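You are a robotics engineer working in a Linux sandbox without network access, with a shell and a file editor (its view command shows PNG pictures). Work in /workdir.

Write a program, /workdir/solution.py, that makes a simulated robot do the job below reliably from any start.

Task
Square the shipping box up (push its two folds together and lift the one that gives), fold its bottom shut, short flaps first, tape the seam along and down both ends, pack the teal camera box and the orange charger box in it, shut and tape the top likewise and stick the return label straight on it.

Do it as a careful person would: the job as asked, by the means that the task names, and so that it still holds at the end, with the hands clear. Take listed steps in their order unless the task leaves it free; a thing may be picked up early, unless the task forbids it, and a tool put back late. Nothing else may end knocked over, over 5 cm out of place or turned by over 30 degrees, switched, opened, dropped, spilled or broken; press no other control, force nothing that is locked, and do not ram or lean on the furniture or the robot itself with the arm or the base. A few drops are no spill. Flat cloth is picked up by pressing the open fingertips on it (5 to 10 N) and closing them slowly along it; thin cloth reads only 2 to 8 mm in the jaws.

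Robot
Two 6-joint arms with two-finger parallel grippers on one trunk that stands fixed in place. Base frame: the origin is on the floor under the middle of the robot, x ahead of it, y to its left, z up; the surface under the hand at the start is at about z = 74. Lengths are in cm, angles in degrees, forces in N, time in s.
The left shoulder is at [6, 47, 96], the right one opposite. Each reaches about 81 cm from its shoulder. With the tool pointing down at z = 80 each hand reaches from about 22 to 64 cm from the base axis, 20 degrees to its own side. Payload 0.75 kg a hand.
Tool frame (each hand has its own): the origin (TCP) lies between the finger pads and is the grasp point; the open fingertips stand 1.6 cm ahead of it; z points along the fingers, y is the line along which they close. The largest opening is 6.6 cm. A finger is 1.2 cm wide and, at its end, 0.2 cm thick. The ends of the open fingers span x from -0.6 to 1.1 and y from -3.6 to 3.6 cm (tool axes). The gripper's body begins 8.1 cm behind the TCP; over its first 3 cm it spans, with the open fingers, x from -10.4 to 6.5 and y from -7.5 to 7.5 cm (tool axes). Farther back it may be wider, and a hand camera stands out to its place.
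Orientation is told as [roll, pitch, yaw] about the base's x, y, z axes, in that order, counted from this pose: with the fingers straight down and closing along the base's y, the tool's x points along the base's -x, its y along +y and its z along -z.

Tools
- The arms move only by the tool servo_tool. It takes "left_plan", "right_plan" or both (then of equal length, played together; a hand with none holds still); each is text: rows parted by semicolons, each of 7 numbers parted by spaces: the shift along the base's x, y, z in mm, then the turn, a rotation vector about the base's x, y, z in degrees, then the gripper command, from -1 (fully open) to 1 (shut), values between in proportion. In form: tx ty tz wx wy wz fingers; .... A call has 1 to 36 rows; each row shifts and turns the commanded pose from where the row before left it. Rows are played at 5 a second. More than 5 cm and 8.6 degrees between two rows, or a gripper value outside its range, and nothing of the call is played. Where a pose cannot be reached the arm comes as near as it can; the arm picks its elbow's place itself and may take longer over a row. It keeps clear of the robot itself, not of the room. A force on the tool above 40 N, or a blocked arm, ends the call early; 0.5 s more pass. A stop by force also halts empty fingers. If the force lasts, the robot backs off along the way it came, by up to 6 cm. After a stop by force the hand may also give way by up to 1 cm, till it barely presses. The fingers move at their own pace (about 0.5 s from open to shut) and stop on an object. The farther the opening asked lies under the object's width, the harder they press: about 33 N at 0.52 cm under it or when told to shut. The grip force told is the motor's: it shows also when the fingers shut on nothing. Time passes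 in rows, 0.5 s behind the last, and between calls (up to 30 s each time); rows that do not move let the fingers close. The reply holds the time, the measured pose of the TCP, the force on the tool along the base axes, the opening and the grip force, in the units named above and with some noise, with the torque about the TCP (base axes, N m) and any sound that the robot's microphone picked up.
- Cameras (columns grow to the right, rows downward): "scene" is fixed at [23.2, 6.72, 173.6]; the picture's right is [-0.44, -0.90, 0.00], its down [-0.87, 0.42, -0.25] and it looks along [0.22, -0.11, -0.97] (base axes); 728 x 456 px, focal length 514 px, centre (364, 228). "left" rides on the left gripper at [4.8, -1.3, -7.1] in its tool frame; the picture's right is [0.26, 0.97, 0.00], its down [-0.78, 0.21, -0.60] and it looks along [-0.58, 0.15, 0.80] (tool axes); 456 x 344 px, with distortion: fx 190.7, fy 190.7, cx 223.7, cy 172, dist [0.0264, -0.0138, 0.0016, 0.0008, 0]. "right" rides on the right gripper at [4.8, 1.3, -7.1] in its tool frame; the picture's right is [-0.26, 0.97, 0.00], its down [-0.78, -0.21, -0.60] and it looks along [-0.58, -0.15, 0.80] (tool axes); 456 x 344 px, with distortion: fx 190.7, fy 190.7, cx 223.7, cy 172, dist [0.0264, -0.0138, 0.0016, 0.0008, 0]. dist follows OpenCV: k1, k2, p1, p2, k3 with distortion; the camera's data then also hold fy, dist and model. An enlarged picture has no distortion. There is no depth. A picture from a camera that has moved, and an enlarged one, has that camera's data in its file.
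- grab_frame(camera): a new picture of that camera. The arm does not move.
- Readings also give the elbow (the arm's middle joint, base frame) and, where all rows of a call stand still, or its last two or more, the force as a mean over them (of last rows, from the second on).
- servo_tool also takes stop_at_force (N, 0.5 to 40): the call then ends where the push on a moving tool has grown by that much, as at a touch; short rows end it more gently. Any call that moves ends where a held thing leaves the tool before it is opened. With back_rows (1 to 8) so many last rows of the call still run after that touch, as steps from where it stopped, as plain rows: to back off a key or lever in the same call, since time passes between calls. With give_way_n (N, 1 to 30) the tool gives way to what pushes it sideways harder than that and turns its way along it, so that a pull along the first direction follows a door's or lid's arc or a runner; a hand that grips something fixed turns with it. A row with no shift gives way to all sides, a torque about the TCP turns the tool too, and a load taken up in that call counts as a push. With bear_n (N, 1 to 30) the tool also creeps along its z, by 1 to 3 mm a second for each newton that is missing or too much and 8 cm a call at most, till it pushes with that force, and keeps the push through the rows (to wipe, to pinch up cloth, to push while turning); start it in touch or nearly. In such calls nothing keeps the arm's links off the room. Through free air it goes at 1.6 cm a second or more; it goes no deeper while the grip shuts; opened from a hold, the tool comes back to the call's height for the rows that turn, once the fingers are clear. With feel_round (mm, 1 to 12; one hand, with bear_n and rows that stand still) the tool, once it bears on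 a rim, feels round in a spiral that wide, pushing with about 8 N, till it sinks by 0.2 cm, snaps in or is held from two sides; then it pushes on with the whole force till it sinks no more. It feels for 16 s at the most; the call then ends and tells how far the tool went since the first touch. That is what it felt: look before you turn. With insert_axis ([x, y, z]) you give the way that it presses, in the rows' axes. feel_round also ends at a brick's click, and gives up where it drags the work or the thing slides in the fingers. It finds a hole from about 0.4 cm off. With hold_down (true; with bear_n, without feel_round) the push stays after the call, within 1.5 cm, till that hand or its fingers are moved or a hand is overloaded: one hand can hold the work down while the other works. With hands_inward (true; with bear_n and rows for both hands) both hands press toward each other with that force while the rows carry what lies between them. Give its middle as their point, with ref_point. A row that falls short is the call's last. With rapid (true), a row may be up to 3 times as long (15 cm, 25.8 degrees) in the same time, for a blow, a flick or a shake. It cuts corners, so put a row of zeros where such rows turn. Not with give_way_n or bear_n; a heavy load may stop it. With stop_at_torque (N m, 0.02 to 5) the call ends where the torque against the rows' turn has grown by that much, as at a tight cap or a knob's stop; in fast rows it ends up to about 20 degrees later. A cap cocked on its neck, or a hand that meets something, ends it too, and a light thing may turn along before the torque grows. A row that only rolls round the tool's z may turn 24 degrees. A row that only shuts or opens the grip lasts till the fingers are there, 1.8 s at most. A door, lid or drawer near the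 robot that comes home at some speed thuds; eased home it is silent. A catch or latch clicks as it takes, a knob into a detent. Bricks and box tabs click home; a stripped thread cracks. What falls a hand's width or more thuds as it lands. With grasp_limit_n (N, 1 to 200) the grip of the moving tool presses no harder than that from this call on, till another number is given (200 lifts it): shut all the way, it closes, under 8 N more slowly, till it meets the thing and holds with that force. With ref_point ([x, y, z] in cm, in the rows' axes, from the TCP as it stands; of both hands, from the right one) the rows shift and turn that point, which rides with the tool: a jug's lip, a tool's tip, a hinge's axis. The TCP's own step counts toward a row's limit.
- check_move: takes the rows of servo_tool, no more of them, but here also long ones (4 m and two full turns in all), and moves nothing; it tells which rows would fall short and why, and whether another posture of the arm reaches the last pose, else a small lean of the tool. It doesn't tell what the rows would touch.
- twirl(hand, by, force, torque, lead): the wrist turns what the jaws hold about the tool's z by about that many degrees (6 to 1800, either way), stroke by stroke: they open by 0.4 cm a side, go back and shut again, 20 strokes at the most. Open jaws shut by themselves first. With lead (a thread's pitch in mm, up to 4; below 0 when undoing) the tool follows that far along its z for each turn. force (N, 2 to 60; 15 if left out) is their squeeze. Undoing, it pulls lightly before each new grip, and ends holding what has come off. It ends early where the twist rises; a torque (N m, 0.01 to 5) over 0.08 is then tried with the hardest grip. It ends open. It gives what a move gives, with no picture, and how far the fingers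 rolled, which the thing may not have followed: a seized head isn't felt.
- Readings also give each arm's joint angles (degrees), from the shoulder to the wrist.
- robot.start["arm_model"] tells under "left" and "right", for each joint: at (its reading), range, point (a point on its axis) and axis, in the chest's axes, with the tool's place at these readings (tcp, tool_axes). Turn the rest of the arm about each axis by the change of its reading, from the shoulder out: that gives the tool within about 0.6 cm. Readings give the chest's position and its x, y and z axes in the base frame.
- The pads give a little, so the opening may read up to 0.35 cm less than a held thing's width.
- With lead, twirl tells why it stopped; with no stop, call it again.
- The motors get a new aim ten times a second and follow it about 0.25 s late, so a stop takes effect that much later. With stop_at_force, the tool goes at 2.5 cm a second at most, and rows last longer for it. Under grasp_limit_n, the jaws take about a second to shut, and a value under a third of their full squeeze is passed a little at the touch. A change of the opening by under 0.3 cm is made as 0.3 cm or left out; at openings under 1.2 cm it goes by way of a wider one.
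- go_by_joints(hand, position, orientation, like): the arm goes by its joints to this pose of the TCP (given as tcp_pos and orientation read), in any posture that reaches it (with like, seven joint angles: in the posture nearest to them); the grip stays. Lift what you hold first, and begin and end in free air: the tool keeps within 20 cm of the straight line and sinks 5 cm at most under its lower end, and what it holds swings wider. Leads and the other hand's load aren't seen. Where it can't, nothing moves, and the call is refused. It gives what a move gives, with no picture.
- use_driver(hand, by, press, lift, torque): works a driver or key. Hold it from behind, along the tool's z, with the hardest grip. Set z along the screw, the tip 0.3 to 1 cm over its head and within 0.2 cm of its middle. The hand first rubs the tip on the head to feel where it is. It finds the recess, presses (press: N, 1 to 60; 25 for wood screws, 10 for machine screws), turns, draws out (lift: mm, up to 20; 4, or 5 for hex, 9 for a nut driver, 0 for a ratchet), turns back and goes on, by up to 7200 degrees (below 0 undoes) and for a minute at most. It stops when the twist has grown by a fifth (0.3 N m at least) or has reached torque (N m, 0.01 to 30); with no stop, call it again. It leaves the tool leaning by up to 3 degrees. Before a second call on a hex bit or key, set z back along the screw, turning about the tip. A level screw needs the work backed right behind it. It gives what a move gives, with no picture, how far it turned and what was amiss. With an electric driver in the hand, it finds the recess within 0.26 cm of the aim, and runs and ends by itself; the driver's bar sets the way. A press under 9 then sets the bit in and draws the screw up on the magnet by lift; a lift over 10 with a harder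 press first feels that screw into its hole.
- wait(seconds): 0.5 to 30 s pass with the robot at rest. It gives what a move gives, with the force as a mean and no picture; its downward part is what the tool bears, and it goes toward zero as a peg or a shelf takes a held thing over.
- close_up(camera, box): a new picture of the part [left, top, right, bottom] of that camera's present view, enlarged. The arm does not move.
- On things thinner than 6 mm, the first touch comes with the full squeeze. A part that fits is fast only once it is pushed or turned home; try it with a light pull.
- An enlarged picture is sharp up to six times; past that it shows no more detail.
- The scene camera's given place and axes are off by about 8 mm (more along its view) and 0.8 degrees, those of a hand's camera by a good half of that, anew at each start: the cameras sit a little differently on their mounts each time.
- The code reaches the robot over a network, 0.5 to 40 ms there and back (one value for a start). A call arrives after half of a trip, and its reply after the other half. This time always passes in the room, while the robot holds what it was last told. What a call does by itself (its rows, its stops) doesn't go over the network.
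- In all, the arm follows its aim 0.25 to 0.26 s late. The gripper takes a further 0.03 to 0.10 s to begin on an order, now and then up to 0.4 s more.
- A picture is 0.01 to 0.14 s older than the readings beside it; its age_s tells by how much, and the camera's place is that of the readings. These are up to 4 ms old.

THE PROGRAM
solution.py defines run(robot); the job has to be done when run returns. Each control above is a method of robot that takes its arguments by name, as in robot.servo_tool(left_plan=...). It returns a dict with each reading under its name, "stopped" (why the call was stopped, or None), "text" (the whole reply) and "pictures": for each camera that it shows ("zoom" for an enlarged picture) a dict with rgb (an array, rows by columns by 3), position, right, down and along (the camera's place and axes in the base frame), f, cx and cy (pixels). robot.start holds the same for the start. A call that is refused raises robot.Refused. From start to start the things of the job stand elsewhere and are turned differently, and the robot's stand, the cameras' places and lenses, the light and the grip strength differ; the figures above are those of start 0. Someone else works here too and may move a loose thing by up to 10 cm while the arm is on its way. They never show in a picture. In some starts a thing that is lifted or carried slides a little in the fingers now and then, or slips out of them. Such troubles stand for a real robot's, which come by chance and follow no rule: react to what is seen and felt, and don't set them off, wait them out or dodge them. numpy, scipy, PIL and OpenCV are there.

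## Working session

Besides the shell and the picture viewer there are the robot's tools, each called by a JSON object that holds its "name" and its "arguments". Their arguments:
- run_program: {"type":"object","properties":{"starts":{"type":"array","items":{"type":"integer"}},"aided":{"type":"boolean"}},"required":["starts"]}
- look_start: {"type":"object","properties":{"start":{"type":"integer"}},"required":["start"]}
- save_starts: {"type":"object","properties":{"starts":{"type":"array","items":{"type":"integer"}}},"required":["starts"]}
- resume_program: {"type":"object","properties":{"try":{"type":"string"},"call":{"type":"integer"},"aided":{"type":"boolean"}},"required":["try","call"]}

Start 0 reads:
clock: 0.0
left_tcp_pos: [31.32, 16.44, 105.44]
left_orientation: [0.7, 0.5, -0.2]
left_contact_force: [0.0, -0.5, 0.1]
left_wrist_torque: [-0.01, 0.06, -0.02]
left_width: 6.6
left_grasp_force: 0.0
left_joint angles: [50.4, 7.8, 0.0, 81.2, -0.1, 91.9, 50.2]
left_elbow: [12.39, 39.3, 124.93]
right_tcp_pos: [27.28, -9.51, 107.35]
right_orientation: [-0.9, 0.4, 0.2]
right_contact_force: [-1.3, -0.4, -0.9]
right_wrist_torque: [0.05, 0.04, 0.02]
right_width: 6.6
right_grasp_force: 0.1
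right_joint angles: [60.5, 15.4, 0.0, 67.0, 0.0, 98.6, 60.2]
right_elbow: [12.79, -35.09, 123.3]
chest position: [0.02, -0.0, 96.0]
chest axes: [[1.0, 0.0, 0.0], [0.0, 1.0, 0.0], [0.0, 0.0, 1.0]]
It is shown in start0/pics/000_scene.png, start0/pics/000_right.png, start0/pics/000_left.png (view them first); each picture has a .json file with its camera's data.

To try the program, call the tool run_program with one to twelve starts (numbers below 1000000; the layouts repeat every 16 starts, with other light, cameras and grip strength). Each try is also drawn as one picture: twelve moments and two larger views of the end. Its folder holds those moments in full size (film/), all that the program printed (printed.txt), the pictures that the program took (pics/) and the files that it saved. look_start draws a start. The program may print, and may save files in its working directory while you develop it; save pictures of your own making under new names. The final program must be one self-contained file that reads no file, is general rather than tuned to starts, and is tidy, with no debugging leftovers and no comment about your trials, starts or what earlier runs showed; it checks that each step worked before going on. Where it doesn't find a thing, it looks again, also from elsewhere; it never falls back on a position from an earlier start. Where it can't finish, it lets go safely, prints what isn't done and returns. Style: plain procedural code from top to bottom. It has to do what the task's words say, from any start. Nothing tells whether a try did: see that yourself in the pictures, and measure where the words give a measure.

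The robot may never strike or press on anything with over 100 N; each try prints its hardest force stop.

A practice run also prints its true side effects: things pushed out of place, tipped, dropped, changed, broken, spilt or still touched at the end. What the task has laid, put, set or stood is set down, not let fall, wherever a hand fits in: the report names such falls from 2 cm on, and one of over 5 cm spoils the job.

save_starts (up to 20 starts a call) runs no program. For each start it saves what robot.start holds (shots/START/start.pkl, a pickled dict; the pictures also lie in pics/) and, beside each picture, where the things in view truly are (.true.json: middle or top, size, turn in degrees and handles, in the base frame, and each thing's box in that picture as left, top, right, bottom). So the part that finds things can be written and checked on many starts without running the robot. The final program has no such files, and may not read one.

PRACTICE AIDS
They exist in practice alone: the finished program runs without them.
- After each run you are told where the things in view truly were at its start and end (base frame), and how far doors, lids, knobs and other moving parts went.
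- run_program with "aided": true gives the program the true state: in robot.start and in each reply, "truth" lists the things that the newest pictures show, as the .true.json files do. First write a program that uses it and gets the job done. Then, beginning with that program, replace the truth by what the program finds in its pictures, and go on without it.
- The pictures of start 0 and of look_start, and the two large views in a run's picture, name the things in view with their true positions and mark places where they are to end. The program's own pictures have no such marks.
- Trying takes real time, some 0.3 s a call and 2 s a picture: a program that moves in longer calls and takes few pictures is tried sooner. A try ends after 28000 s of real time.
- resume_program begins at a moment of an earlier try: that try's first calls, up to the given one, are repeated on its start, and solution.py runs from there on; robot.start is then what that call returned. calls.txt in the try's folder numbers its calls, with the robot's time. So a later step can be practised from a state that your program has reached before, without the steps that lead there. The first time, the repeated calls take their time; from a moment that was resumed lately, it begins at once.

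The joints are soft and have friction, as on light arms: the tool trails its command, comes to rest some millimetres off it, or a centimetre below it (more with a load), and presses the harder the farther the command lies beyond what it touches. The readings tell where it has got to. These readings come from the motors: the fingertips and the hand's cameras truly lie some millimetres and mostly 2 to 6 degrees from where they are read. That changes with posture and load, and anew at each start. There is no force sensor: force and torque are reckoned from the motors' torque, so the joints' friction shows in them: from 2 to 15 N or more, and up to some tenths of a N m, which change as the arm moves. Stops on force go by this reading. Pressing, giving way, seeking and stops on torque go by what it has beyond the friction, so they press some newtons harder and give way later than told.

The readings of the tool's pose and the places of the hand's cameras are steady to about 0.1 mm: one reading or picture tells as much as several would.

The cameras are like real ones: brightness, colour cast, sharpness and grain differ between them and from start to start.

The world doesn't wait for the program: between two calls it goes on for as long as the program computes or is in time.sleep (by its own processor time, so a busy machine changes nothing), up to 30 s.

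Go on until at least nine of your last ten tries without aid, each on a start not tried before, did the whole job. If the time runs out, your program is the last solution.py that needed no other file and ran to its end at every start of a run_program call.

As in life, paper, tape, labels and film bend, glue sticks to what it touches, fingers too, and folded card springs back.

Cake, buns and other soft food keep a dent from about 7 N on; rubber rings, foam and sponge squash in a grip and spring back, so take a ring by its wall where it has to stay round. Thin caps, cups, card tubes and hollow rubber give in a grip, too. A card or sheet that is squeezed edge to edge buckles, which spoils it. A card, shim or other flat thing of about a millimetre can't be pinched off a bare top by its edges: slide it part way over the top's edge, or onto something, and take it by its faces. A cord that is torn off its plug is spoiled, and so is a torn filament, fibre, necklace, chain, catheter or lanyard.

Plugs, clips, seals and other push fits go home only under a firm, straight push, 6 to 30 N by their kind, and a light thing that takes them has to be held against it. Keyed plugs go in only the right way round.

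```bash
cd /workdir; ls -laR . | head -50; cat start0/pics/*.json; nproc; free -g; python3 -c "import cv2, scipy, numpy; print(cv2.__version__, scipy.__version__, numpy.__version__)"
```

```text
.:
total 16
drwxr-xr-x  4 agent agent 4096 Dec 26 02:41 .
drwxr-xr-x 22 root  root  4096 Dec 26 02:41 ..
drwxr-xr-x  2 agent agent 4096 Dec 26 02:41 pics
drwxr-xr-x  3 agent agent 4096 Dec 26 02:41 start0

./pics:
total 8
drwxr-xr-x 2 agent agent 4096 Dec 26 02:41 .
drwxr-xr-x 4 agent agent 4096 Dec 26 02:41 ..

./start0:
total 12
drwxr-xr-x 3 agent agent 4096 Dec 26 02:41 .
drwxr-xr-x 4 agent agent 4096 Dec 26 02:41 ..
drwxr-xr-x 2 agent agent 4096 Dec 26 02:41 pics

./start0/pics:
total 984
drwxr-xr-x 2 agent agent   4096 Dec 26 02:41 .
drwxr-xr-x 3 agent agent   4096 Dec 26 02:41 ..
-rw-r--r-- 1 agent agent    271 Jan  1  1970 000_left.json
-rw-r--r-- 1 agent agent 249622 Jan  1  1970 000_left.png
-rw-r--r-- 1 agent agent    270 Jan  1  1970 000_right.json
-rw-r--r-- 1 agent agent 209478 Jan  1  1970 000_right.png
-rw-r--r-- 1 agent agent    192 Jan  1  1970 000_scene.json
-rw-r--r-- 1 agent agent 521734 Jan  1  1970 000_scene.png
{"position": [26.61, 15.07, 112.57], "right": [-0.2514, 0.9678, 0.0126], "down": [0.7812, 0.1953, 0.593], "along": [0.5715, 0.159, -0.805], "f": 190.7, "cx": 223.7, "cy": 172.0, "fy": 190.7, "dist": [0.0264, -0.0138, 0.0016, 0.0008, 0], "model": "radial", "age_s": 0.032}{"position": [22.5, -8.2, 114.54], "right": [0.2537, 0.9671, -0.018], "down": [0.78, -0.1936, 0.5951], "along": [0.572, -0.1651, -0.8035], "f": 190.7, "cx": 223.7, "cy": 172.0, "fy": 190.7, "dist": [0.0264, -0.0138, 0.0016, 0.0008, 0], "model": "radial", "age_s": 0.035}{"position": [23.2, 6.72, 173.6], "right": [-0.4373, -0.8993, 0.0], "down": [-0.871, 0.4235, -0.2492], "along": [0.2241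, -0.109, -0.9685], "f": 514.0, "cx": 364.0, "cy": 228.0, "age_s": 0.041}2
               total        used        free      shared  buff/cache   available
Mem:               3           0           3           0           0           3
Swap:              0           0           0
4.12.0 1.16.1 2.3.5
```

View /workdir/start0/pics/000_scene.png

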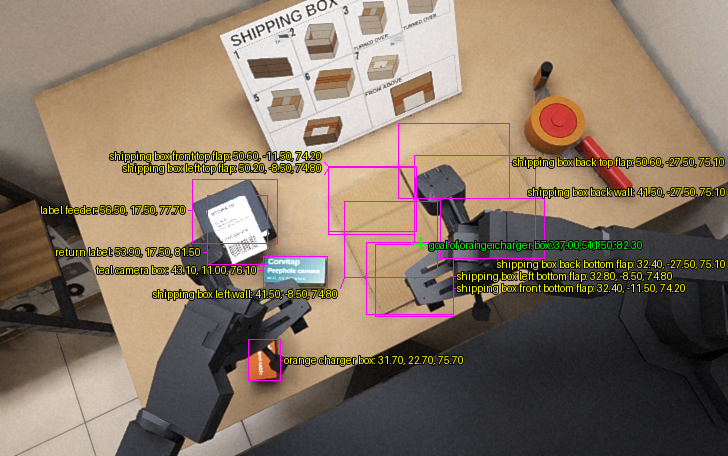

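View /workdir/start0/pics/000_right.png

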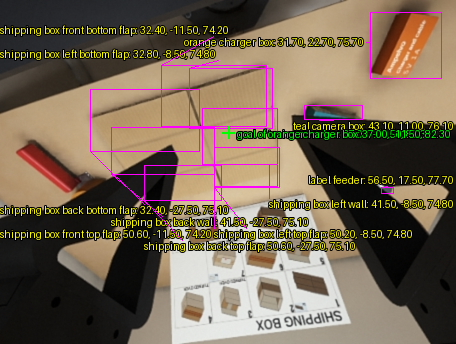

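View /workdir/start0/pics/000_left.png

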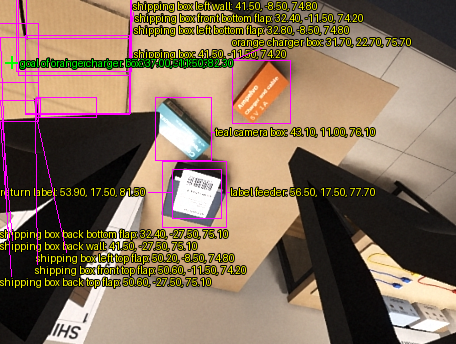

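{"name": "save_starts", "arguments": {"starts": [0,1,2,3,4,5,6,7,8,9,10,11,12,13,14,15]}}

```text
shots/0: start.pkl, pics/000_scene.true.json, pics/000_right.true.json, pics/000_left.true.json
shots/1: start.pkl, pics/000_scene.true.json, pics/000_right.true.json, pics/000_left.true.json
shots/2: start.pkl, pics/000_scene.true.json, pics/000_right.true.json, pics/000_left.true.json
shots/3: start.pkl, pics/000_scene.true.json, pics/000_right.true.json, pics/000_left.true.json
shots/4: start.pkl, pics/000_scene.true.json, pics/000_right.true.json, pics/000_left.true.json
shots/5: start.pkl, pics/000_scene.true.json, pics/000_right.true.json, pics/000_left.true.json
shots/6: start.pkl, pics/000_scene.true.json, pics/000_right.true.json, pics/000_left.true.json
shots/7: start.pkl, pics/000_scene.true.json, pics/000_right.true.json, pics/000_left.true.json
shots/8: start.pkl, pics/000_scene.true.json, pics/000_right.true.json, pics/000_left.true.json
shots/9: start.pkl, pics/000_scene.true.json, pics/000_right.true.json, pics/000_left.true.json
shots/10: start.pkl, pics/000_scene.true.json, pics/000_right.true.json, pics/000_left.true.json
shots/11: start.pkl, pics/000_scene.true.json, pics/000_right.true.json, pics/000_left.true.json
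shots/12: start.pkl, pics/000_scene.true.json, pics/000_right.true.json, pics/000_left.true.json
shots/13: start.pkl, pics/000_scene.true.json, pics/000_right.true.json, pics/000_left.true.json
shots/14: start.pkl, pics/000_scene.true.json, pics/000_right.true.json, pics/000_left.true.json
shots/15: start.pkl, pics/000_scene.true.json, pics/000_right.true.json, pics/000_left.true.json
```

```bash
cd /workdir; ls -R shots/0; cat shots/0/pics/000_scene.true.json; echo; python3 -c "
import pickle
d=pickle.load(open('shots/0/start.pkl','rb'))
for k,v in d.items():
    if k=='pictures':
        for c,p in v.items(): print(c,{a:(b if a!='rgb' else b.shape) for a,b in p.items()})
    else: print(k,':',v)
"
```

```text
shots/0:
pics
start.pkl

shots/0/pics:
000_left.json
000_left.png
000_left.true.json
000_right.json
000_right.png
000_right.true.json
000_scene.json
000_scene.png
000_scene.true.json
{"time_s": 0.0, "things": [{"name": "shipping box", "centre": [41.5, -11.5, 74.2], "size": [22.0, 10.1, 0.4], "yaw": -90.0, "tilt": 0, "foot_top_z": [74.0, 74.3]}, {"name": "teal camera box", "centre": [43.1, 11.0, 76.1], "size": [11.5, 5.0, 4.2], "yaw": -116.0, "tilt": 0, "foot_top_z": [74.0, 78.2], "box": [263, 256, 327, 287]}, {"name": "shipping box inside", "top": [37.0, -11.5, 82.3], "size": [20.8, 14.8], "yaw": -90.0}, {"name": "orange charger box", "centre": [31.7, 22.7, 75.7], "size": [9.0, 5.0, 3.4], "yaw": 161.0, "tilt": 0, "foot_top_z": [74.0, 77.4], "box": [248, 339, 280, 380]}, {"name": "return label", "centre": [53.9, 17.5, 81.5], "size": [7.6, 11.4, 0.0], "yaw": -90.0, "tilt": 0, "foot_top_z": [81.4, 81.6], "box": [207, 195, 267, 264]}, {"name": "shipping box left bottom flap", "centre": [32.8, -8.5, 74.8], "handles": [[29.5, -11.1, 74.9]], "moves": "turns", "axis": [0.0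, -1.0, 0.03], "pivot": [36.8, -8.5, 74.8], "now": 0.0, "shut_open": [90.0, 0.0], "box": [366, 242, 453, 314]}, {"name": "shipping box front bottom flap", "centre": [32.4, -11.5, 74.2], "handles": [[29.1, -7.9, 74.2]], "moves": "turns", "axis": [0.0, 1.0, 0.0], "pivot": [36.4, -11.5, 74.2], "now": 0.0, "shut_open": [90.0, 0.0], "box": [375, 244, 453, 316]}, {"name": "shipping box left wall", "centre": [41.5, -8.5, 74.8], "moves": "turns", "axis": [-1.0, 0.0, 0.0], "pivot": [41.5, -16.5, 74.9], "now": 2.0, "shut_open": [90.0, 0.0], "box": [344, 201, 437, 277]}, {"name": "shipping box back bottom flap", "centre": [32.4, -27.5, 75.1], "handles": [[29.1, -31.1, 75.1]], "moves": "turns", "axis": [0.0, -1.0, 0.0], "pivot": [36.4, -27.5, 75.1], "now": 0.0, "shut_open": [90.0, 0.0], "box": [440, 198, 544, 258]}, {"name": "label feeder", "centre": [56.5, 17.5, 77.7], "size": [12.0, 11.8, 7.5], "yaw": -90.0, "tilt": 0, "foot_top_z": [74.0, 81.5], "box": [192, 179, 277, 243]}, {"name": "shipping box back wall", "centre": [41.5, -27.5, 75.1], "moves": "turns", "axis": [-1.0, 0.0, 0.0], "pivot": [41.5, -38.5, 74.9], "now": 178.0, "shut_open": [90.0, 0.0], "box": [414, 155, 535, 244]}, {"name": "shipping box left top flap", "centre": [50.2, -8.5, 74.8], "handles": [[53.5, -8.5, 74.8]], "moves": "turns", "axis": [0.0, 1.0, -0.03], "pivot": [46.2, -8.5, 74.8], "now": 0.0, "shut_open": [90.0, 0.0], "box": [328, 167, 414, 234]}, {"name": "shipping box front top flap", "centre": [50.6, -11.5, 74.2], "handles": [[53.9, -11.5, 74.2]], "moves": "turns", "axis": [0.0, -1.0, 0.0], "pivot": [46.6, -11.5, 74.2], "now": 0.0, "shut_open": [90.0, 0.0], "box": [328, 166, 416, 231]}, {"name": "shipping box back top flap", "centre": [50.6, -27.5, 75.1], "handles": [[53.9, -27.5, 75.1]], "moves": "turns",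 "axis": [0.0, 1.0, 0.0], "pivot": [46.6, -27.5, 75.1], "now": 0.0, "shut_open": [90.0, 0.0], "box": [398, 123, 509, 198]}]}
stopped : None
text : clock: 0.0
left_tcp_pos: [31.32, 16.44, 105.44]
left_orientation: [0.7, 0.5, -0.2]
left_contact_force: [0.0, -0.5, 0.1]
left_wrist_torque: [-0.01, 0.06, -0.02]
left_width: 6.6
left_grasp_force: 0.0
left_joint angles: [50.4, 7.8, 0.0, 81.2, -0.1, 91.9, 50.2]
left_elbow: [12.39, 39.3, 124.93]
right_tcp_pos: [27.28, -9.51, 107.35]
right_orientation: [-0.9, 0.4, 0.2]
right_contact_force: [-1.3, -0.4, -0.9]
right_wrist_torque: [0.05, 0.04, 0.02]
right_width: 6.6
right_grasp_force: 0.1
right_joint angles: [60.5, 15.4, 0.0, 67.0, 0.0, 98.6, 60.2]
right_elbow: [12.79, -35.09, 123.3]
chest position: [0.02, -0.0, 96.0]
chest axes: [[1.0, 0.0, 0.0], [0.0, 1.0, 0.0], [0.0, 0.0, 1.0]]
clock : 0.0
left_tcp_pos : [31.32, 16.44, 105.44]
left_orientation : [0.7, 0.5, -0.2]
left_contact_force : [0.0, -0.5, 0.1]
left_wrist_torque : [-0.01, 0.06, -0.02]
left_width : 6.6
left_grasp_force : 0.0
left_joint angles : [50.4, 7.8, 0.0, 81.2, -0.1, 91.9, 50.2]
left_elbow : [12.39, 39.3, 124.93]
right_tcp_pos : [27.28, -9.51, 107.35]
right_orientation : [-0.9, 0.4, 0.2]
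right_contact_force : [-1.3, -0.4, -0.9]
right_wrist_torque : [0.05, 0.04, 0.02]
right_width : 6.6
right_grasp_force : 0.1
right_joint angles : [60.5, 15.4, 0.0, 67.0, 0.0, 98.6, 60.2]
right_elbow : [12.79, -35.09, 123.3]
chest position : [0.02, -0.0, 96.0]
chest axes : [[1.0, 0.0, 0.0], [0.0, 1.0, 0.0], [0.0, 0.0, 1.0]]
scene {'position': array([ 23.2 ,   6.72, 173.6 ]), 'right': array([-0.4373, -0.8993,  0.    ]), 'down': array([-0.871 ,  0.4235, -0.2492]), 'along': array([ 0.2241, -0.109 , -0.9685]), 'f': 514.0, 'cx': 364.0, 'cy': 228.0, 'age_s': 0.041, 'rgb': (456, 728, 3)}
right {'position': array([ 22.5 ,  -8.2 , 114.54]), 'right': array([ 0.2537,  0.9671, -0.018 ]), 'down': array([ 0.78  , -0.1936,  0.5951]), 'along': array([ 0.572 , -0.1651, -0.8035]), 'f': 190.7, 'cx': 223.7, 'cy': 172.0, 'fy': 190.7, 'dist': array([ 0.0264, -0.0138,  0.0016,  0.0008,  0.    ]), 'model': 'radial', 'age_s': 0.035, 'rgb': (344, 456, 3)}
left {'position': array([ 26.61,  15.07, 112.57]), 'right': array([-0.2514,  0.9678,  0.0126]), 'down': array([0.7812, 0.1953, 0.593 ]), 'along': array([ 0.5715,  0.159 , -0.805 ]), 'f': 190.7, 'cx': 223.7, 'cy': 172.0, 'fy': 190.7, 'dist': array([ 0.0264, -0.0138,  0.0016,  0.0008,  0.    ]), 'model': 'radial', 'age_s': 0.032, 'rgb': (344, 456, 3)}
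arm_model : {'left': {'at': [50.38, 7.83, 0.0, 81.2, -0.06, 91.87, 50.17], 'range': [[-175.0, 175.0], [-104.0, 70.0], [0.0, 0.0], [2.0, 178.0], [-175.0, 175.0], [-105.0, 126.0], [-175.0, 175.0]], 'point': [[6.0, 47.0, -4.8], [6.0, 47.0, 0.0], [6.0, 47.0, 0.0], [12.37, 39.31, 28.91], [25.12, 23.9, 29.25], [31.5, 16.2, 29.41], [31.4, 16.34, 18.94]], 'axis': [[0.0, 0.0, -1.0], [0.7703, 0.6377, 0.0], [0.0, 0.0, 0.0], [0.7703, 0.6377, 0.0], [-0.6376, 0.7702, -0.0169], [0.7703, 0.6377, 0.001], [0.0093, -0.0128, 0.9999]], 'slides': [False, False, False, False, False, False, False], 'tcp': [31.32, 16.46, 9.44], 'tool_axes': [[-1.0, 0.0027, 0.0086], [0.0029, 0.9999, 0.0128], [-0.0085, 0.0128, -0.9999]]}, 'right': {'at': [60.46, 15.36, 0.0, 67.01, -0.02, 98.61, 60.18], 'range': [[-175.0, 175.0], [-104.0, 70.0], [0.0, 0.0], [2.0, 178.0], [-175.0, 175.0], [-105.0, 126.0], [-175.0, 175.0]], 'point': [[6.0, -47.0, -4.81], [6.0, -47.0, 0.0], [6.0, -47.0, 0.0], [12.75, -35.09, 27.35], [22.52, -17.84, 30.0], [27.41, -9.22, 31.33], [27.33, -9.38, 20.86]], 'axis': [[0.0, 0.0, 1.0], [-0.87, 0.4931, 0.0], [0.0, 0.0, 0.0], [-0.87, 0.4931, 0.0], [0.4887, 0.8623, 0.1327], [-0.87, 0.4931, -0.0004], [-0.0081, -0.0151, -0.9999]], 'slides': [False, False, False, False, False, False, False], 'tcp': [27.26, -9.52, 11.36], 'tool_axes': [[-1.0, -0.004, 0.0074], [-0.0041, 0.9999, -0.0151], [-0.0073, -0.0151, -0.9999]]}}
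```

```bash
cd /workdir; python3 -c "
from PIL import Image
for j in range(2):
    W=Image.new('RGB',(728*2,456*4))
    for i in range(8):
        W.paste(Image.open(f'shots/{i+8*j}/pics/000_scene.png'),((i%2)*728,(i//2)*456))
    W.save(f'pics/all{j}.png')
"
```

```text
(no output)
```

View /workdir/pics/all0.png

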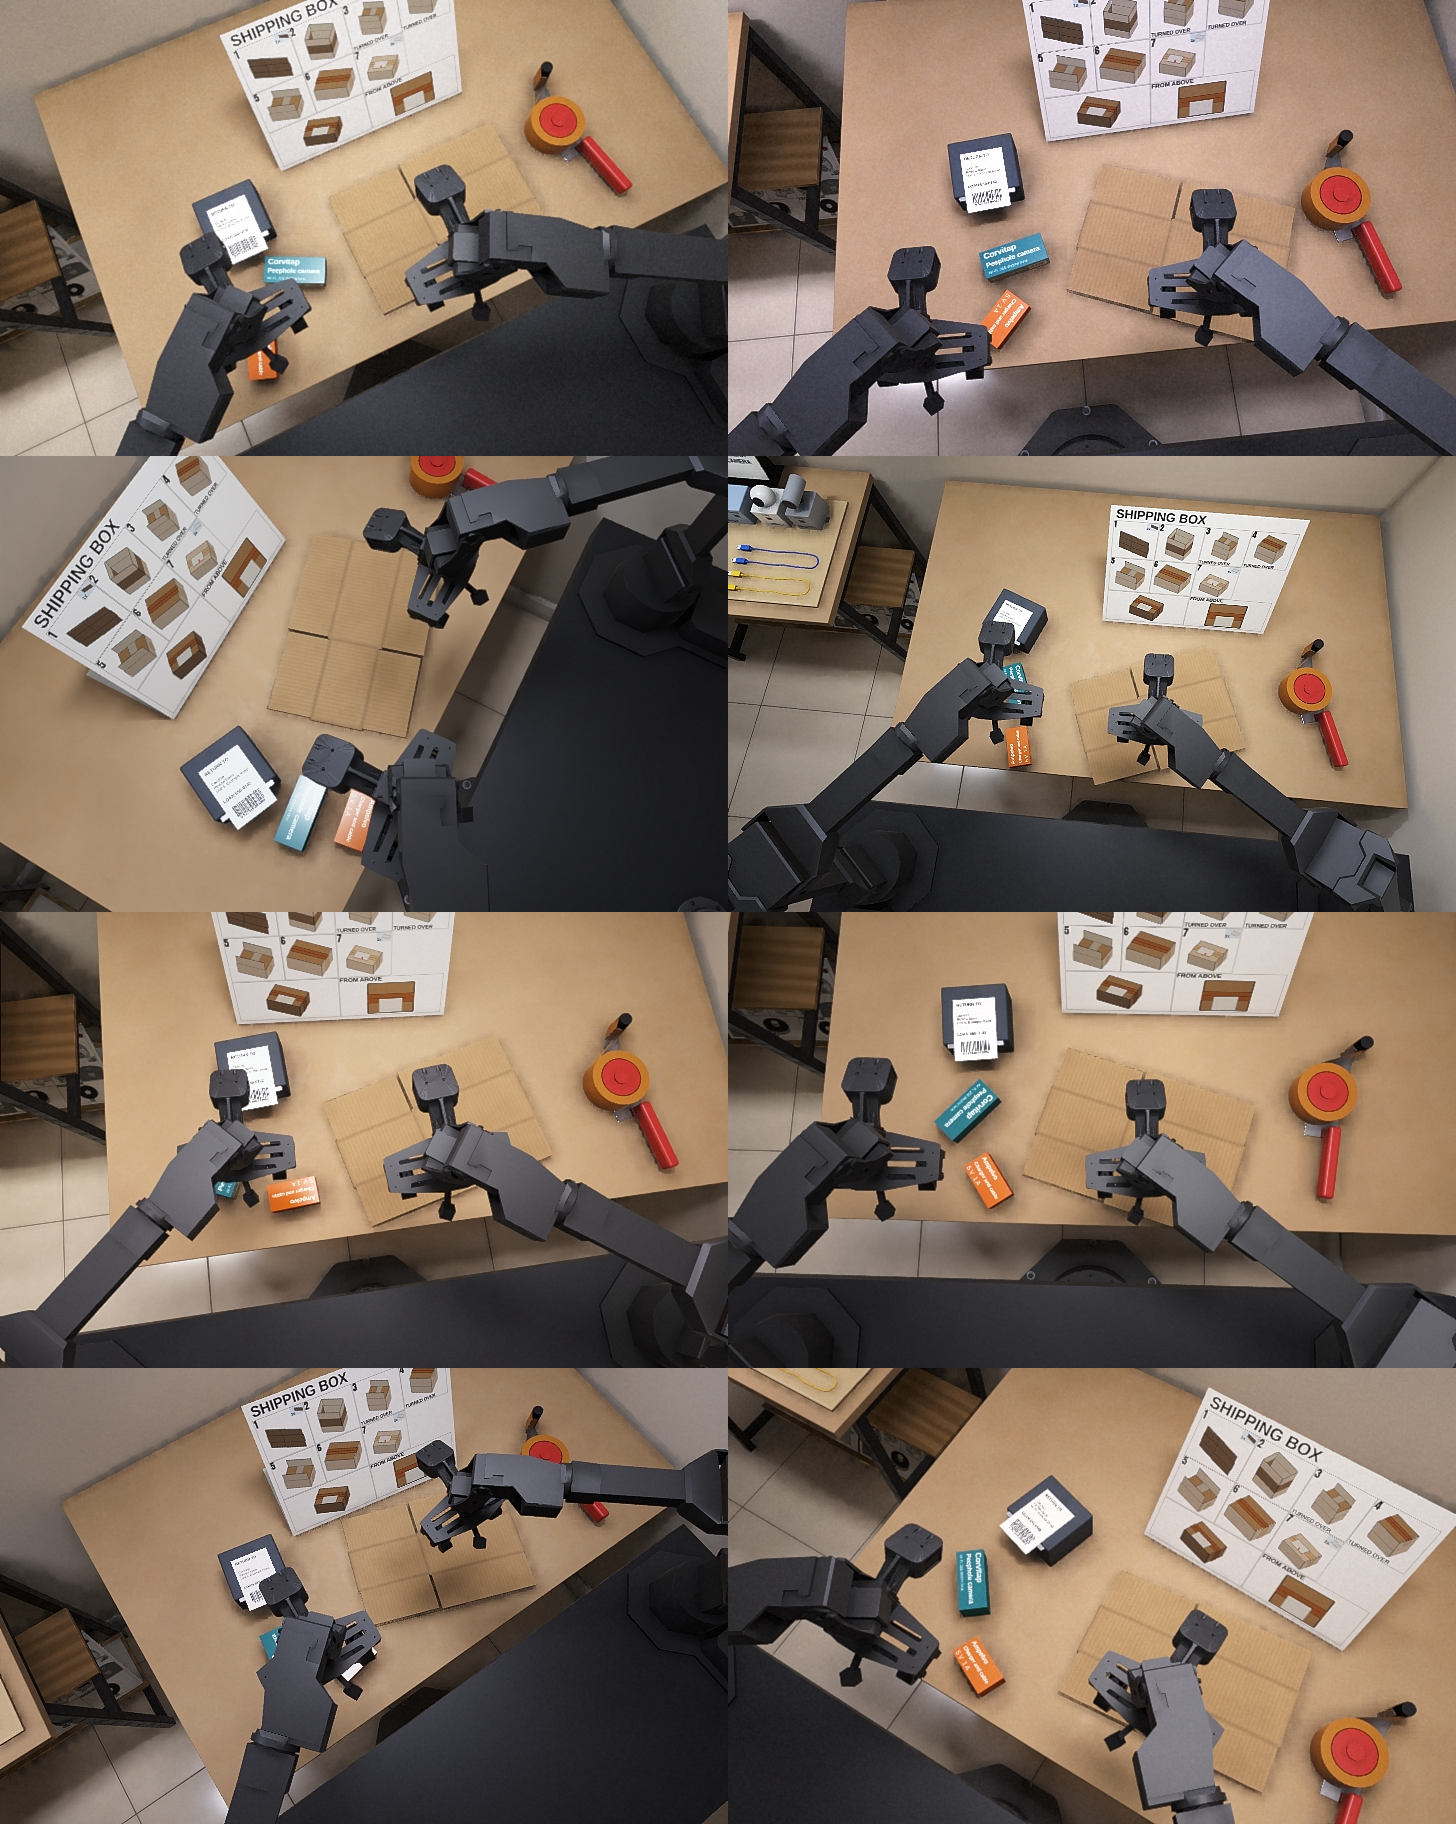

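View /workdir/pics/all1.png

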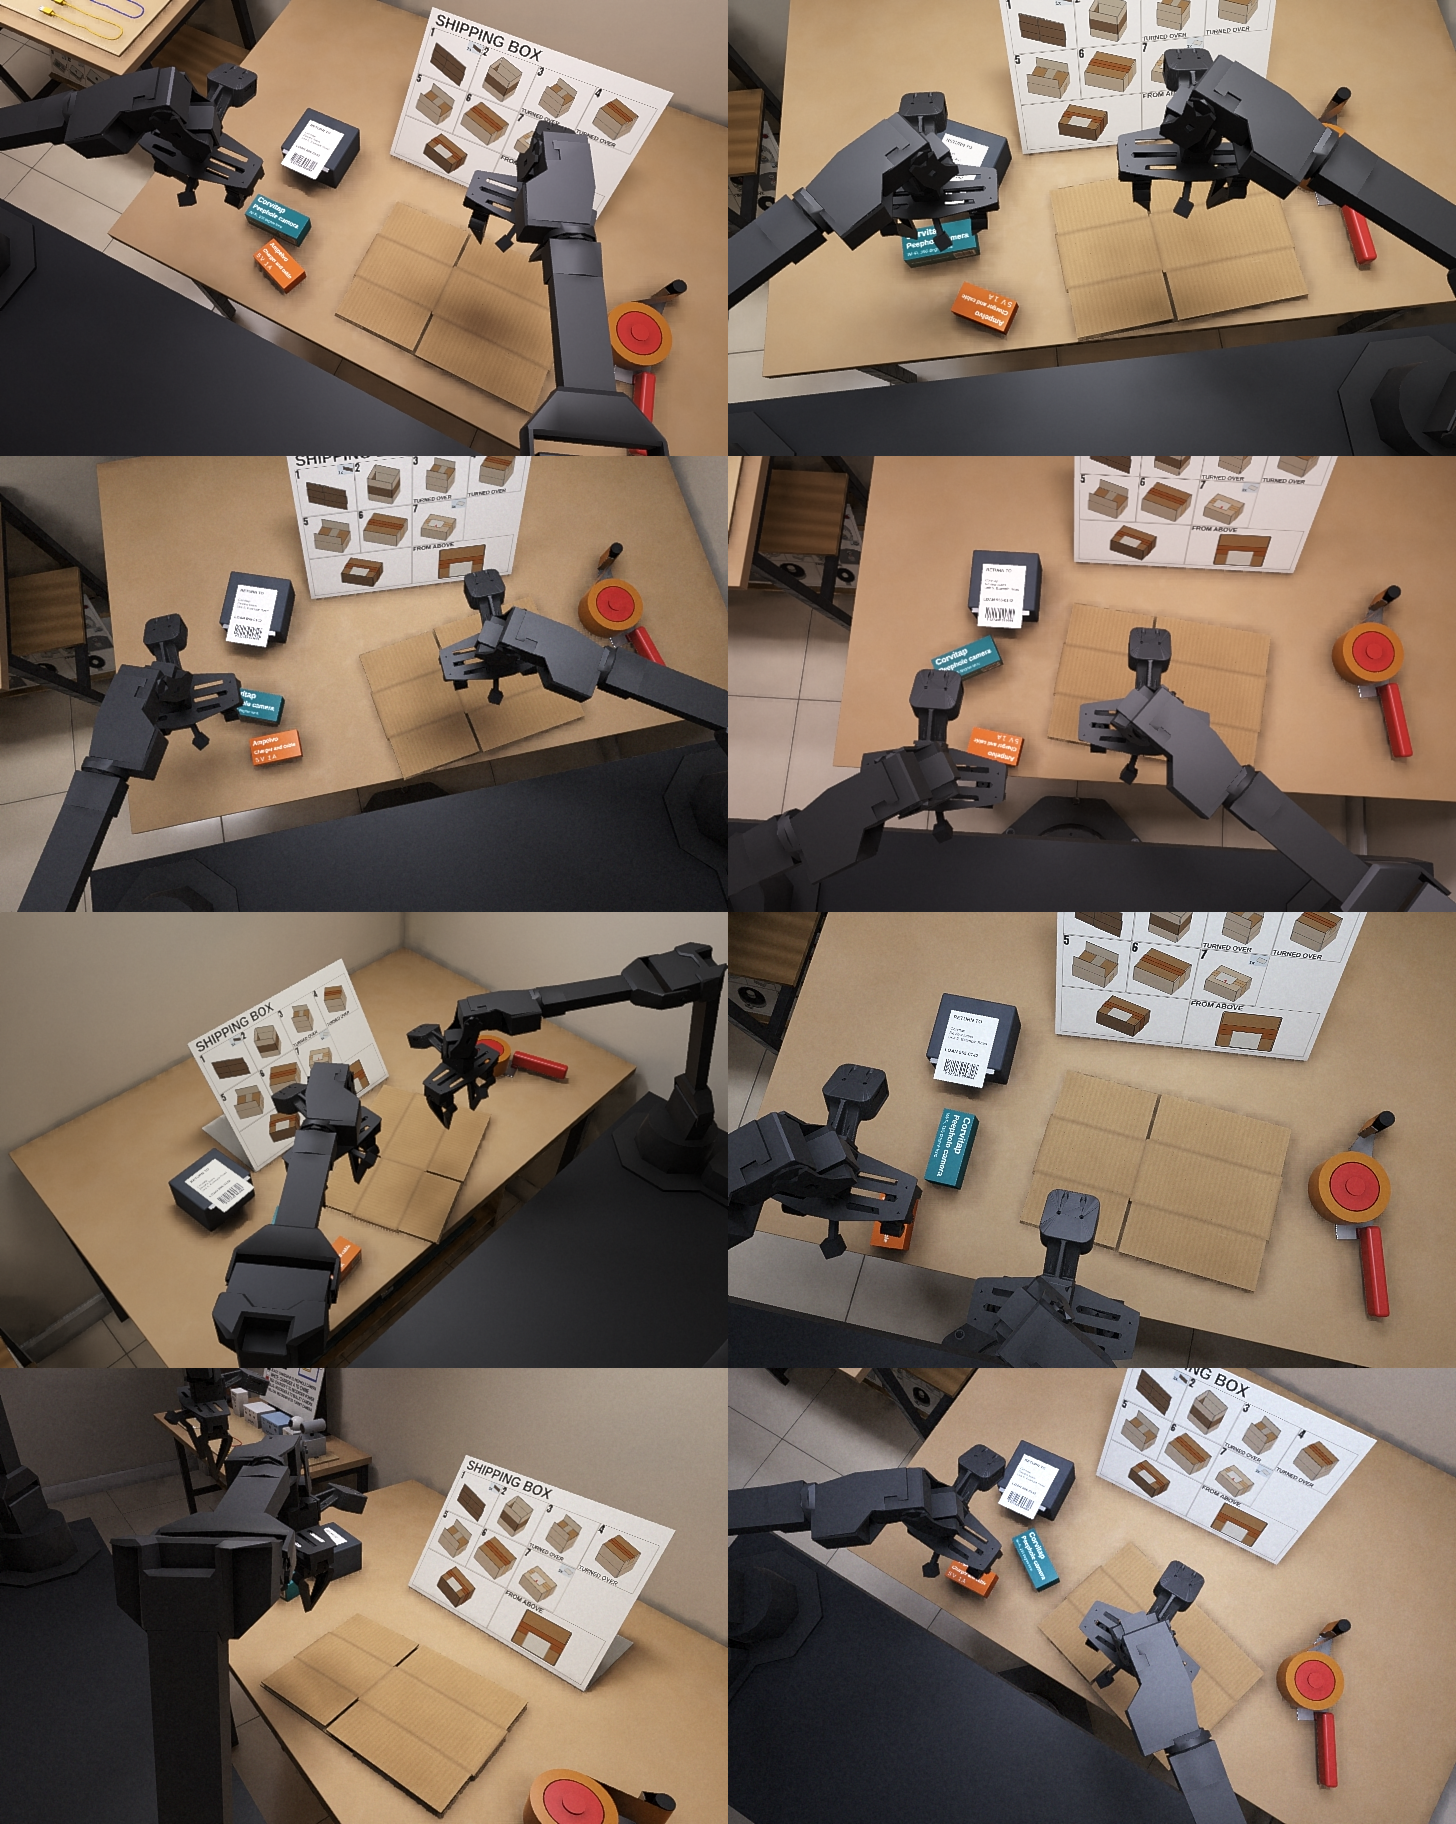

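```bash
cd /workdir; python3 -c "
import json,pickle
names=set()
for i in range(16):
    th={}
    for c in ['scene','left','right']:
        for t in json.load(open(f'shots/{i}/pics/000_{c}.true.json'))['things']:
            th[t['name']]=t
    names|=set(th)
    d=pickle.load(open(f'shots/{i}/start.pkl','rb'))
    print('---',i,'cam',d['pictures']['scene']['position'],d['pictures']['scene']['f'], 'chest',d['chest position'], 'L',d['left_tcp_pos'],'R',d['right_tcp_pos'], 'sh', d['arm_model']['left']['point'][1], d['arm_model']['right']['point'][1])
    for n,t in th.items():
        if 'size' in t: print('   ',n,t.get('centre',t.get('top')),t['size'],t['yaw'],t.get('foot_top_z'), t.get('handles',''))
print(names)
" | cut -c1-220
```

```text
--- 0 cam [ 23.2    6.72 173.6 ] 514.0 chest [0.02, -0.0, 96.0] L [31.32, 16.44, 105.44] R [27.28, -9.51, 107.35] sh [6.0, 47.0, 0.0] [6.0, -47.0, 0.0]
    shipping box [41.5, -11.5, 74.2] [22.0, 10.1, 0.4] -90.0 [74.0, 74.3] 
    teal camera box [43.1, 11.0, 76.1] [11.5, 5.0, 4.2] -116.0 [74.0, 78.2] 
    shipping box inside [37.0, -11.5, 82.3] [20.8, 14.8] -90.0 None 
    orange charger box [31.7, 22.7, 75.7] [9.0, 5.0, 3.4] 161.0 [74.0, 77.4] 
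    return label [53.9, 17.5, 81.5] [7.6, 11.4, 0.0] -90.0 [81.4, 81.6] 
    label feeder [56.5, 17.5, 77.7] [12.0, 11.8, 7.5] -90.0 [74.0, 81.5] 
--- 1 cam [ 27.76  -4.48 169.37] 527.1 chest [-0.01, 0.01, 96.0] L [32.45, 13.89, 101.8] R [37.03, -19.21, 100.02] sh [6.0, 47.0, 0.0] [6.0, -47.0, 0.0]
    teal camera box [51.5, 8.2, 76.1] [11.5, 5.0, 4.2] -76.0 [74.0, 78.2] 
    shipping box inside [49.1, -13.5, 82.3] [20.8, 14.8] -111.0 None 
    orange charger box [40.6, 10.9, 75.7] [9.0, 5.0, 3.4] 138.0 [74.0, 77.4] 
    return label [65.1, 12.1, 81.5] [7.6, 11.4, 0.0] -85.0 [81.4, 81.6] 
    label feeder [67.7, 12.3, 77.7] [12.0, 11.8, 7.5] -85.0 [74.0, 81.5] 
    red tape gun [53.0, -53.4, 76.9] [30.7, 12.5, 5.8] 11.0 [74.0, 79.8] [[44.2, -56.9, 76.9]]
--- 2 cam [ 30.1   14.87 169.72] 545.2 chest [-0.0, -0.02, 95.99] L [27.5, 8.9, 105.97] R [35.95, -21.18, 100.7] sh [6.0, 47.0, 0.0] [6.0, -47.0, 0.0]
    shipping box [46.9, -13.6, 74.2] [22.0, 10.1, 0.4] -74.0 [74.0, 74.3] 
    teal camera box [41.2, 13.5, 76.1] [11.5, 5.0, 4.2] 98.0 [74.0, 78.2] 
    shipping box inside [42.6, -14.8, 82.3] [20.8, 14.8] -74.0 None 
    orange charger box [32.4, 10.2, 75.7] [9.0, 5.0, 3.4] 99.0 [74.0, 77.4] 
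    return label [51.9, 14.9, 81.5] [7.6, 11.4, 0.0] -114.0 [81.4, 81.6] 
    label feeder [54.2, 13.9, 77.7] [12.0, 11.8, 7.5] -114.0 [74.0, 81.5] 
--- 3 cam [ 22.09   6.64 177.86] 425.2 chest [-0.02, 0.02, 96.0] L [35.14, 22.6, 107.36] R [35.0, -3.52, 100.61] sh [6.0, 47.0, 0.0] [6.0, -47.0, 0.0]
    shipping box [41.5, 0.0, 74.2] [22.0, 10.1, 0.4] -70.0 [74.0, 74.3] 
    teal camera box [47.2, 26.9, 76.1] [11.5, 5.0, 4.2] -158.0 [74.0, 78.2] 
    shipping box inside [37.3, -1.5, 82.3] [20.8, 14.8] -70.0 None 
    orange charger box [33.0, 24.6, 75.7] [9.0, 5.0, 3.4] 14.0 [74.0, 77.4] 
    return label [61.4, 30.5, 81.5] [7.6, 11.4, 0.0] -112.0 [81.4, 81.6] 
    label feeder [63.8, 29.5, 77.7] [12.0, 11.8, 7.5] -112.0 [74.0, 81.5] 
--- 4 cam [ 24.63   1.14 174.08] 532.0 chest [0.02, 0.01, 96.0] L [38.42, 16.17, 97.65] R [33.39, -11.32, 104.85] sh [6.0, 47.0, 0.0] [6.0, -47.0, 0.0]
    shipping box [43.7, -8.9, 74.2] [22.0, 10.1, 0.4] -76.0 [74.0, 74.3] 
    teal camera box [43.5, 23.1, 76.1] [11.5, 5.0, 4.2] -25.0 [74.0, 78.2] 
    shipping box inside [39.4, -10.0, 82.3] [20.8, 14.8] -76.0 None 
    orange charger box [36.5, 12.0, 75.7] [9.0, 5.0, 3.4] 94.0 [74.0, 77.4] 
    return label [58.2, 16.6, 81.5] [7.6, 11.4, 0.0] -87.0 [81.4, 81.6] 
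    label feeder [60.8, 16.7, 77.7] [12.0, 11.8, 7.5] -87.0 [74.0, 81.5] 
--- 5 cam [ 28.32  -0.76 175.55] 540.2 chest [-0.0, 0.01, 96.01] L [34.05, 24.28, 106.29] R [34.47, -7.03, 98.53] sh [6.0, 47.0, 0.0] [6.0, -47.0, 0.0]
    teal camera box [47.9, 23.3, 76.1] [11.5, 5.0, 4.2] 136.0 [74.0, 78.2] 
    shipping box inside [41.5, 0.2, 82.3] [20.8, 14.8] -107.0 None 
    orange charger box [35.1, 18.8, 75.7] [9.0, 5.0, 3.4] -146.0 [74.0, 77.4] 
    return label [62.1, 21.7, 81.5] [7.6, 11.4, 0.0] -84.0 [81.4, 81.6] 
    label feeder [64.7, 22.0, 77.7] [12.0, 11.8, 7.5] -84.0 [74.0, 81.5] 
--- 6 cam [ 20.12  19.09 171.39] 461.9 chest [-0.02, -0.0, 95.98] L [30.71, 17.46, 106.07] R [39.01, -14.42, 97.4] sh [6.0, 47.0, 0.0] [6.0, -47.0, 0.0]
    teal camera box [42.5, 23.0, 76.1] [11.5, 5.0, 4.2] -7.0 [74.0, 78.2] 
    shipping box inside [42.4, -8.5, 82.3] [20.8, 14.8] -110.0 None 
    orange charger box [34.0, 11.5, 75.7] [9.0, 5.0, 3.4] 100.0 [74.0, 77.4] 
    return label [57.9, 18.6, 81.5] [7.6, 11.4, 0.0] -100.0 [81.4, 81.6] 
    shipping box leaflet [71.1, -15.5, 87.3] [42.0, 19.3, 26.5] -99.0 [74.0, 100.5] 
    label feeder [60.5, 18.1, 77.7] [12.0, 11.8, 7.5] -100.0 [74.0, 81.5] 
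    red tape gun [43.8, -51.4, 76.9] [30.7, 12.5, 5.8] -3.0 [74.0, 79.8] [[34.4, -52.7, 76.9]]
--- 7 cam [ 22.71 -20.34 172.66] 564.2 chest [0.01, 0.01, 96.01] L [27.33, 9.31, 107.27] R [36.33, -20.48, 101.99] sh [6.0, 47.0, 0.0] [6.0, -47.0, 0.0]
    teal camera box [46.8, 18.8, 76.1] [11.5, 5.0, 4.2] -142.0 [74.0, 78.2] 
    shipping box inside [47.1, -15.0, 82.3] [20.8, 14.8] -86.0 None 
    orange charger box [34.4, 9.1, 75.7] [9.0, 5.0, 3.4] -115.0 [74.0, 77.4] 
    return label [61.4, 13.7, 81.5] [7.6, 11.4, 0.0] -108.0 [81.4, 81.6] 
    red tape gun [49.4, -52.8, 76.9] [30.7, 12.5, 5.8] 5.0 [74.0, 79.8] [[40.2, -55.2, 76.9]]
--- 8 cam [  7.47 -28.74 167.99] 534.5 chest [-0.01, -0.0, 95.98] L [28.37, 4.94, 107.53] R [41.12, -31.99, 103.16] sh [6.0, 47.0, 0.0] [6.0, -47.0, 0.0]
    shipping box [41.5, -21.5, 74.2] [22.0, 10.1, 0.4] -90.0 [74.0, 74.3] 
    teal camera box [39.5, 7.5, 76.1] [11.5, 5.0, 4.2] -90.0 [74.0, 78.2] 
    shipping box inside [37.0, -21.5, 82.3] [20.8, 14.8] -90.0 None 
    orange charger box [31.6, 2.5, 75.7] [9.0, 5.0, 3.4] -109.0 [74.0, 77.4] 
    return label [53.9, 7.5, 81.5] [7.6, 11.4, 0.0] -90.0 [81.4, 81.6] 
    shipping box leaflet [73.5, -25.5, 87.3] [42.0, 19.3, 26.5] -90.0 [74.0, 100.5] 
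    red tape gun [44.5, -60.5, 76.9] [30.7, 12.5, 5.8] 10.0 [74.0, 79.8] [[35.6, -63.8, 76.9]]
    label feeder [56.5, 7.5, 77.7] [12.0, 11.8, 7.5] -90.0 [74.0, 81.5] 
--- 9 cam [  5.06  -2.79 170.89] 622.1 chest [0.0, 0.0, 96.01] L [33.13, 12.17, 100.71] R [31.95, -15.09, 106.71] sh [6.0, 47.0, 0.0] [6.0, -47.0, 0.0]
    shipping box [36.7, -11.5, 74.2] [22.0, 10.1, 0.4] -85.0 [74.0, 74.3] 
    teal camera box [40.5, 18.5, 76.1] [11.5, 5.0, 4.2] -85.0 [74.0, 78.2] 
    shipping box inside [32.2, -11.9, 82.3] [20.8, 14.8] -85.0 None 
    orange charger box [29.1, 12.0, 75.7] [9.0, 5.0, 3.4] 62.0 [74.0, 77.4] 
    return label [50.8, 15.2, 81.5] [7.6, 11.4, 0.0] -116.0 [81.4, 81.6] 
    label feeder [53.1, 14.0, 77.7] [12.0, 11.8, 7.5] -116.0 [74.0, 81.5] 
    shipping box leaflet [65.9, -16.6, 87.3] [42.0, 19.3, 26.5] -90.0 [74.0, 100.5] 
--- 10 cam [ 18.81  13.65 173.53] 517.0 chest [-0.0, -0.0, 96.01] L [36.33, 33.98, 99.1] R [34.24, -8.14, 98.7] sh [6.0, 47.0, 0.0] [6.0, -47.0, 0.0]
    shipping box [36.6, -3.7, 74.2] [22.0, 10.1, 0.4] -82.0 [74.0, 74.3] 
    teal camera box [41.8, 31.0, 76.1] [11.5, 5.0, 4.2] -112.0 [74.0, 78.2] 
    shipping box inside [32.2, -4.3, 82.3] [20.8, 14.8] -82.0 None 
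    orange charger box [32.7, 27.7, 75.7] [9.0, 5.0, 3.4] -89.0 [74.0, 77.4] 
    return label [57.7, 27.4, 81.5] [7.6, 11.4, 0.0] -110.0 [81.4, 81.6] 
    label feeder [60.2, 26.5, 77.7] [12.0, 11.8, 7.5] -110.0 [74.0, 81.5] 
    shipping box leaflet [70.0, -5.6, 87.3] [42.0, 19.3, 26.5] -94.0 [74.0, 100.5] 
    red tape gun [43.5, -44.0, 76.9] [30.7, 12.5, 5.8] 10.0 [74.0, 79.8] [[34.6, -47.4, 76.9]]
--- 11 cam [ 27.35  -5.77 175.81] 557.4 chest [0.0, 0.0, 96.0] L [26.46, 11.66, 107.75] R [33.55, -10.86, 102.77] sh [6.0, 47.0, 0.0] [6.0, -47.0, 0.0]
    teal camera box [47.7, 18.7, 76.1] [11.5, 5.0, 4.2] -63.0 [74.0, 78.2] 
    shipping box inside [41.9, -8.3, 82.3] [20.8, 14.8] -97.0 None 
    orange charger box [32.6, 12.3, 75.7] [9.0, 5.0, 3.4] 81.0 [74.0, 77.4] 
    return label [58.9, 12.5, 81.5] [7.6, 11.4, 0.0] -90.0 [81.4, 81.6] 
    label feeder [61.5, 12.5, 77.7] [12.0, 11.8, 7.5] -90.0 [74.0, 81.5] 
--- 12 cam [-13.9   53.37 177.22] 626.4 chest [-0.0, 0.0, 96.01] L [31.73, 15.47, 103.86] R [32.84, -12.84, 98.7] sh [6.0, 47.0, 0.0] [6.0, -47.0, 0.0]
    shipping box [42.8, -7.9, 74.2] [22.0, 10.1, 0.4] -67.0 [74.0, 74.3] 
    teal camera box [47.2, 17.7, 76.1] [11.5, 5.0, 4.2] -53.0 [74.0, 78.2] 
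    shipping box inside [38.7, -9.7, 82.3] [20.8, 14.8] -67.0 None 
    orange charger box [36.1, 14.1, 75.7] [9.0, 5.0, 3.4] -79.0 [74.0, 77.4] 
    return label [62.1, 20.9, 81.5] [7.6, 11.4, 0.0] -83.0 [81.4, 81.6] 
    label feeder [64.7, 21.2, 77.7] [12.0, 11.8, 7.5] -83.0 [74.0, 81.5] 
--- 13 cam [ 30.6  -11.55 173.  ] 626.4 chest [-0.02, 0.0, 96.0] L [33.12, 12.13, 105.24] R [27.02, -10.0, 105.88] sh [6.0, 47.0, 0.0] [6.0, -47.0, 0.0]
    teal camera box [46.2, 13.9, 76.1] [11.5, 5.0, 4.2] 179.0 [74.0, 78.2] 
    shipping box inside [45.3, -10.2, 82.3] [20.8, 14.8] -94.0 None 
    orange charger box [33.9, 19.7, 75.7] [9.0, 5.0, 3.4] -175.0 [74.0, 77.4] 
    return label [61.1, 14.5, 81.5] [7.6, 11.4, 0.0] -89.0 [81.4, 81.6] 
    label feeder [63.7, 14.5, 77.7] [12.0, 11.8, 7.5] -89.0 [74.0, 81.5] 
--- 14 cam [  7.78 -61.95 140.2 ] 511.7 chest [-0.01, 0.02, 95.99] L [35.28, 22.35, 106.27] R [34.17, -8.49, 97.08] sh [6.0, 47.0, 0.0] [6.0, -47.0, 0.0]
    shipping box [45.1, -8.2, 74.2] [22.0, 10.1, 0.4] -76.0 [74.0, 74.3] 
    teal camera box [46.0, 23.5, 76.1] [11.5, 5.0, 4.2] -75.0 [74.0, 78.2] 
    shipping box inside [40.8, -9.3, 82.3] [20.8, 14.8] -76.0 None 
    orange charger box [35.9, 27.1, 75.7] [9.0, 5.0, 3.4] 3.0 [74.0, 77.4] 
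    return label [56.8, 24.5, 81.5] [7.6, 11.4, 0.0] -89.0 [81.4, 81.6] 
    label feeder [59.4, 24.5, 77.7] [12.0, 11.8, 7.5] -89.0 [74.0, 81.5] 
--- 15 cam [ 24.82 -13.44 172.94] 483.7 chest [0.0, 0.01, 96.02] L [32.16, 14.56, 102.84] R [32.1, -14.68, 102.71] sh [6.0, 47.0, 0.0] [6.0, -47.0, 0.0]
    shipping box [39.2, -9.6, 74.2] [22.0, 10.1, 0.4] -105.0 [74.0, 74.3] 
    teal camera box [40.7, 11.2, 76.1] [11.5, 5.0, 4.2] -122.0 [74.0, 78.2] 
    shipping box inside [34.9, -8.4, 82.3] [20.8, 14.8] -105.0 None 
    orange charger box [31.2, 20.5, 75.7] [9.0, 5.0, 3.4] -86.0 [74.0, 77.4] 
    return label [51.7, 19.3, 81.5] [7.6, 11.4, 0.0] -84.0 [81.4, 81.6] 
    label feeder [54.3, 19.6, 77.7] [12.0, 11.8, 7.5] -84.0 [74.0, 81.5] 
    red tape gun [45.0, -48.9, 76.9] [30.7, 12.5, 5.8] 29.0 [74.0, 79.8] [[37.7, -54.9, 76.9]]
{'shipping box back wall', 'teal camera box', 'shipping box right wall', 'shipping box back top flap', 'shipping box left bottom flap', 'shipping box inside', 'return label', 'shipping box', 'shipping box left top flap',
```

```bash
cd /workdir; cat > solution.py <<'EOF'
import numpy as np, json
def run(robot):
    print([a for a in dir(robot) if not a.startswith('_')])
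    print(json.dumps(robot.start.get('truth')))
    r=robot.servo_tool(left_plan=";".join(["0 40 10 0 0 0 -1"]*7), right_plan=";".join(["-10 -40 10 0 0 0 -1"]*7))
    print(r['text']); print(r.keys(), r['pictures'].keys())
    r=robot.grab_frame(camera='scene')
    print(r['text']); print(r.keys(), r['pictures'].keys())
    print(json.dumps(r.get('truth')))
    for b in ([400,0,680,230],[260,80,400,200],[300,180,580,420],[570,270,728,456]):
        r=robot.close_up(camera='scene',box=b)
        print(r['text']); print({k:v for k,v in r['pictures']['zoom'].items() if k!='rgb'}, r['pictures']['zoom']['rgb'].shape)
EOF
```

```text
(no output)
```

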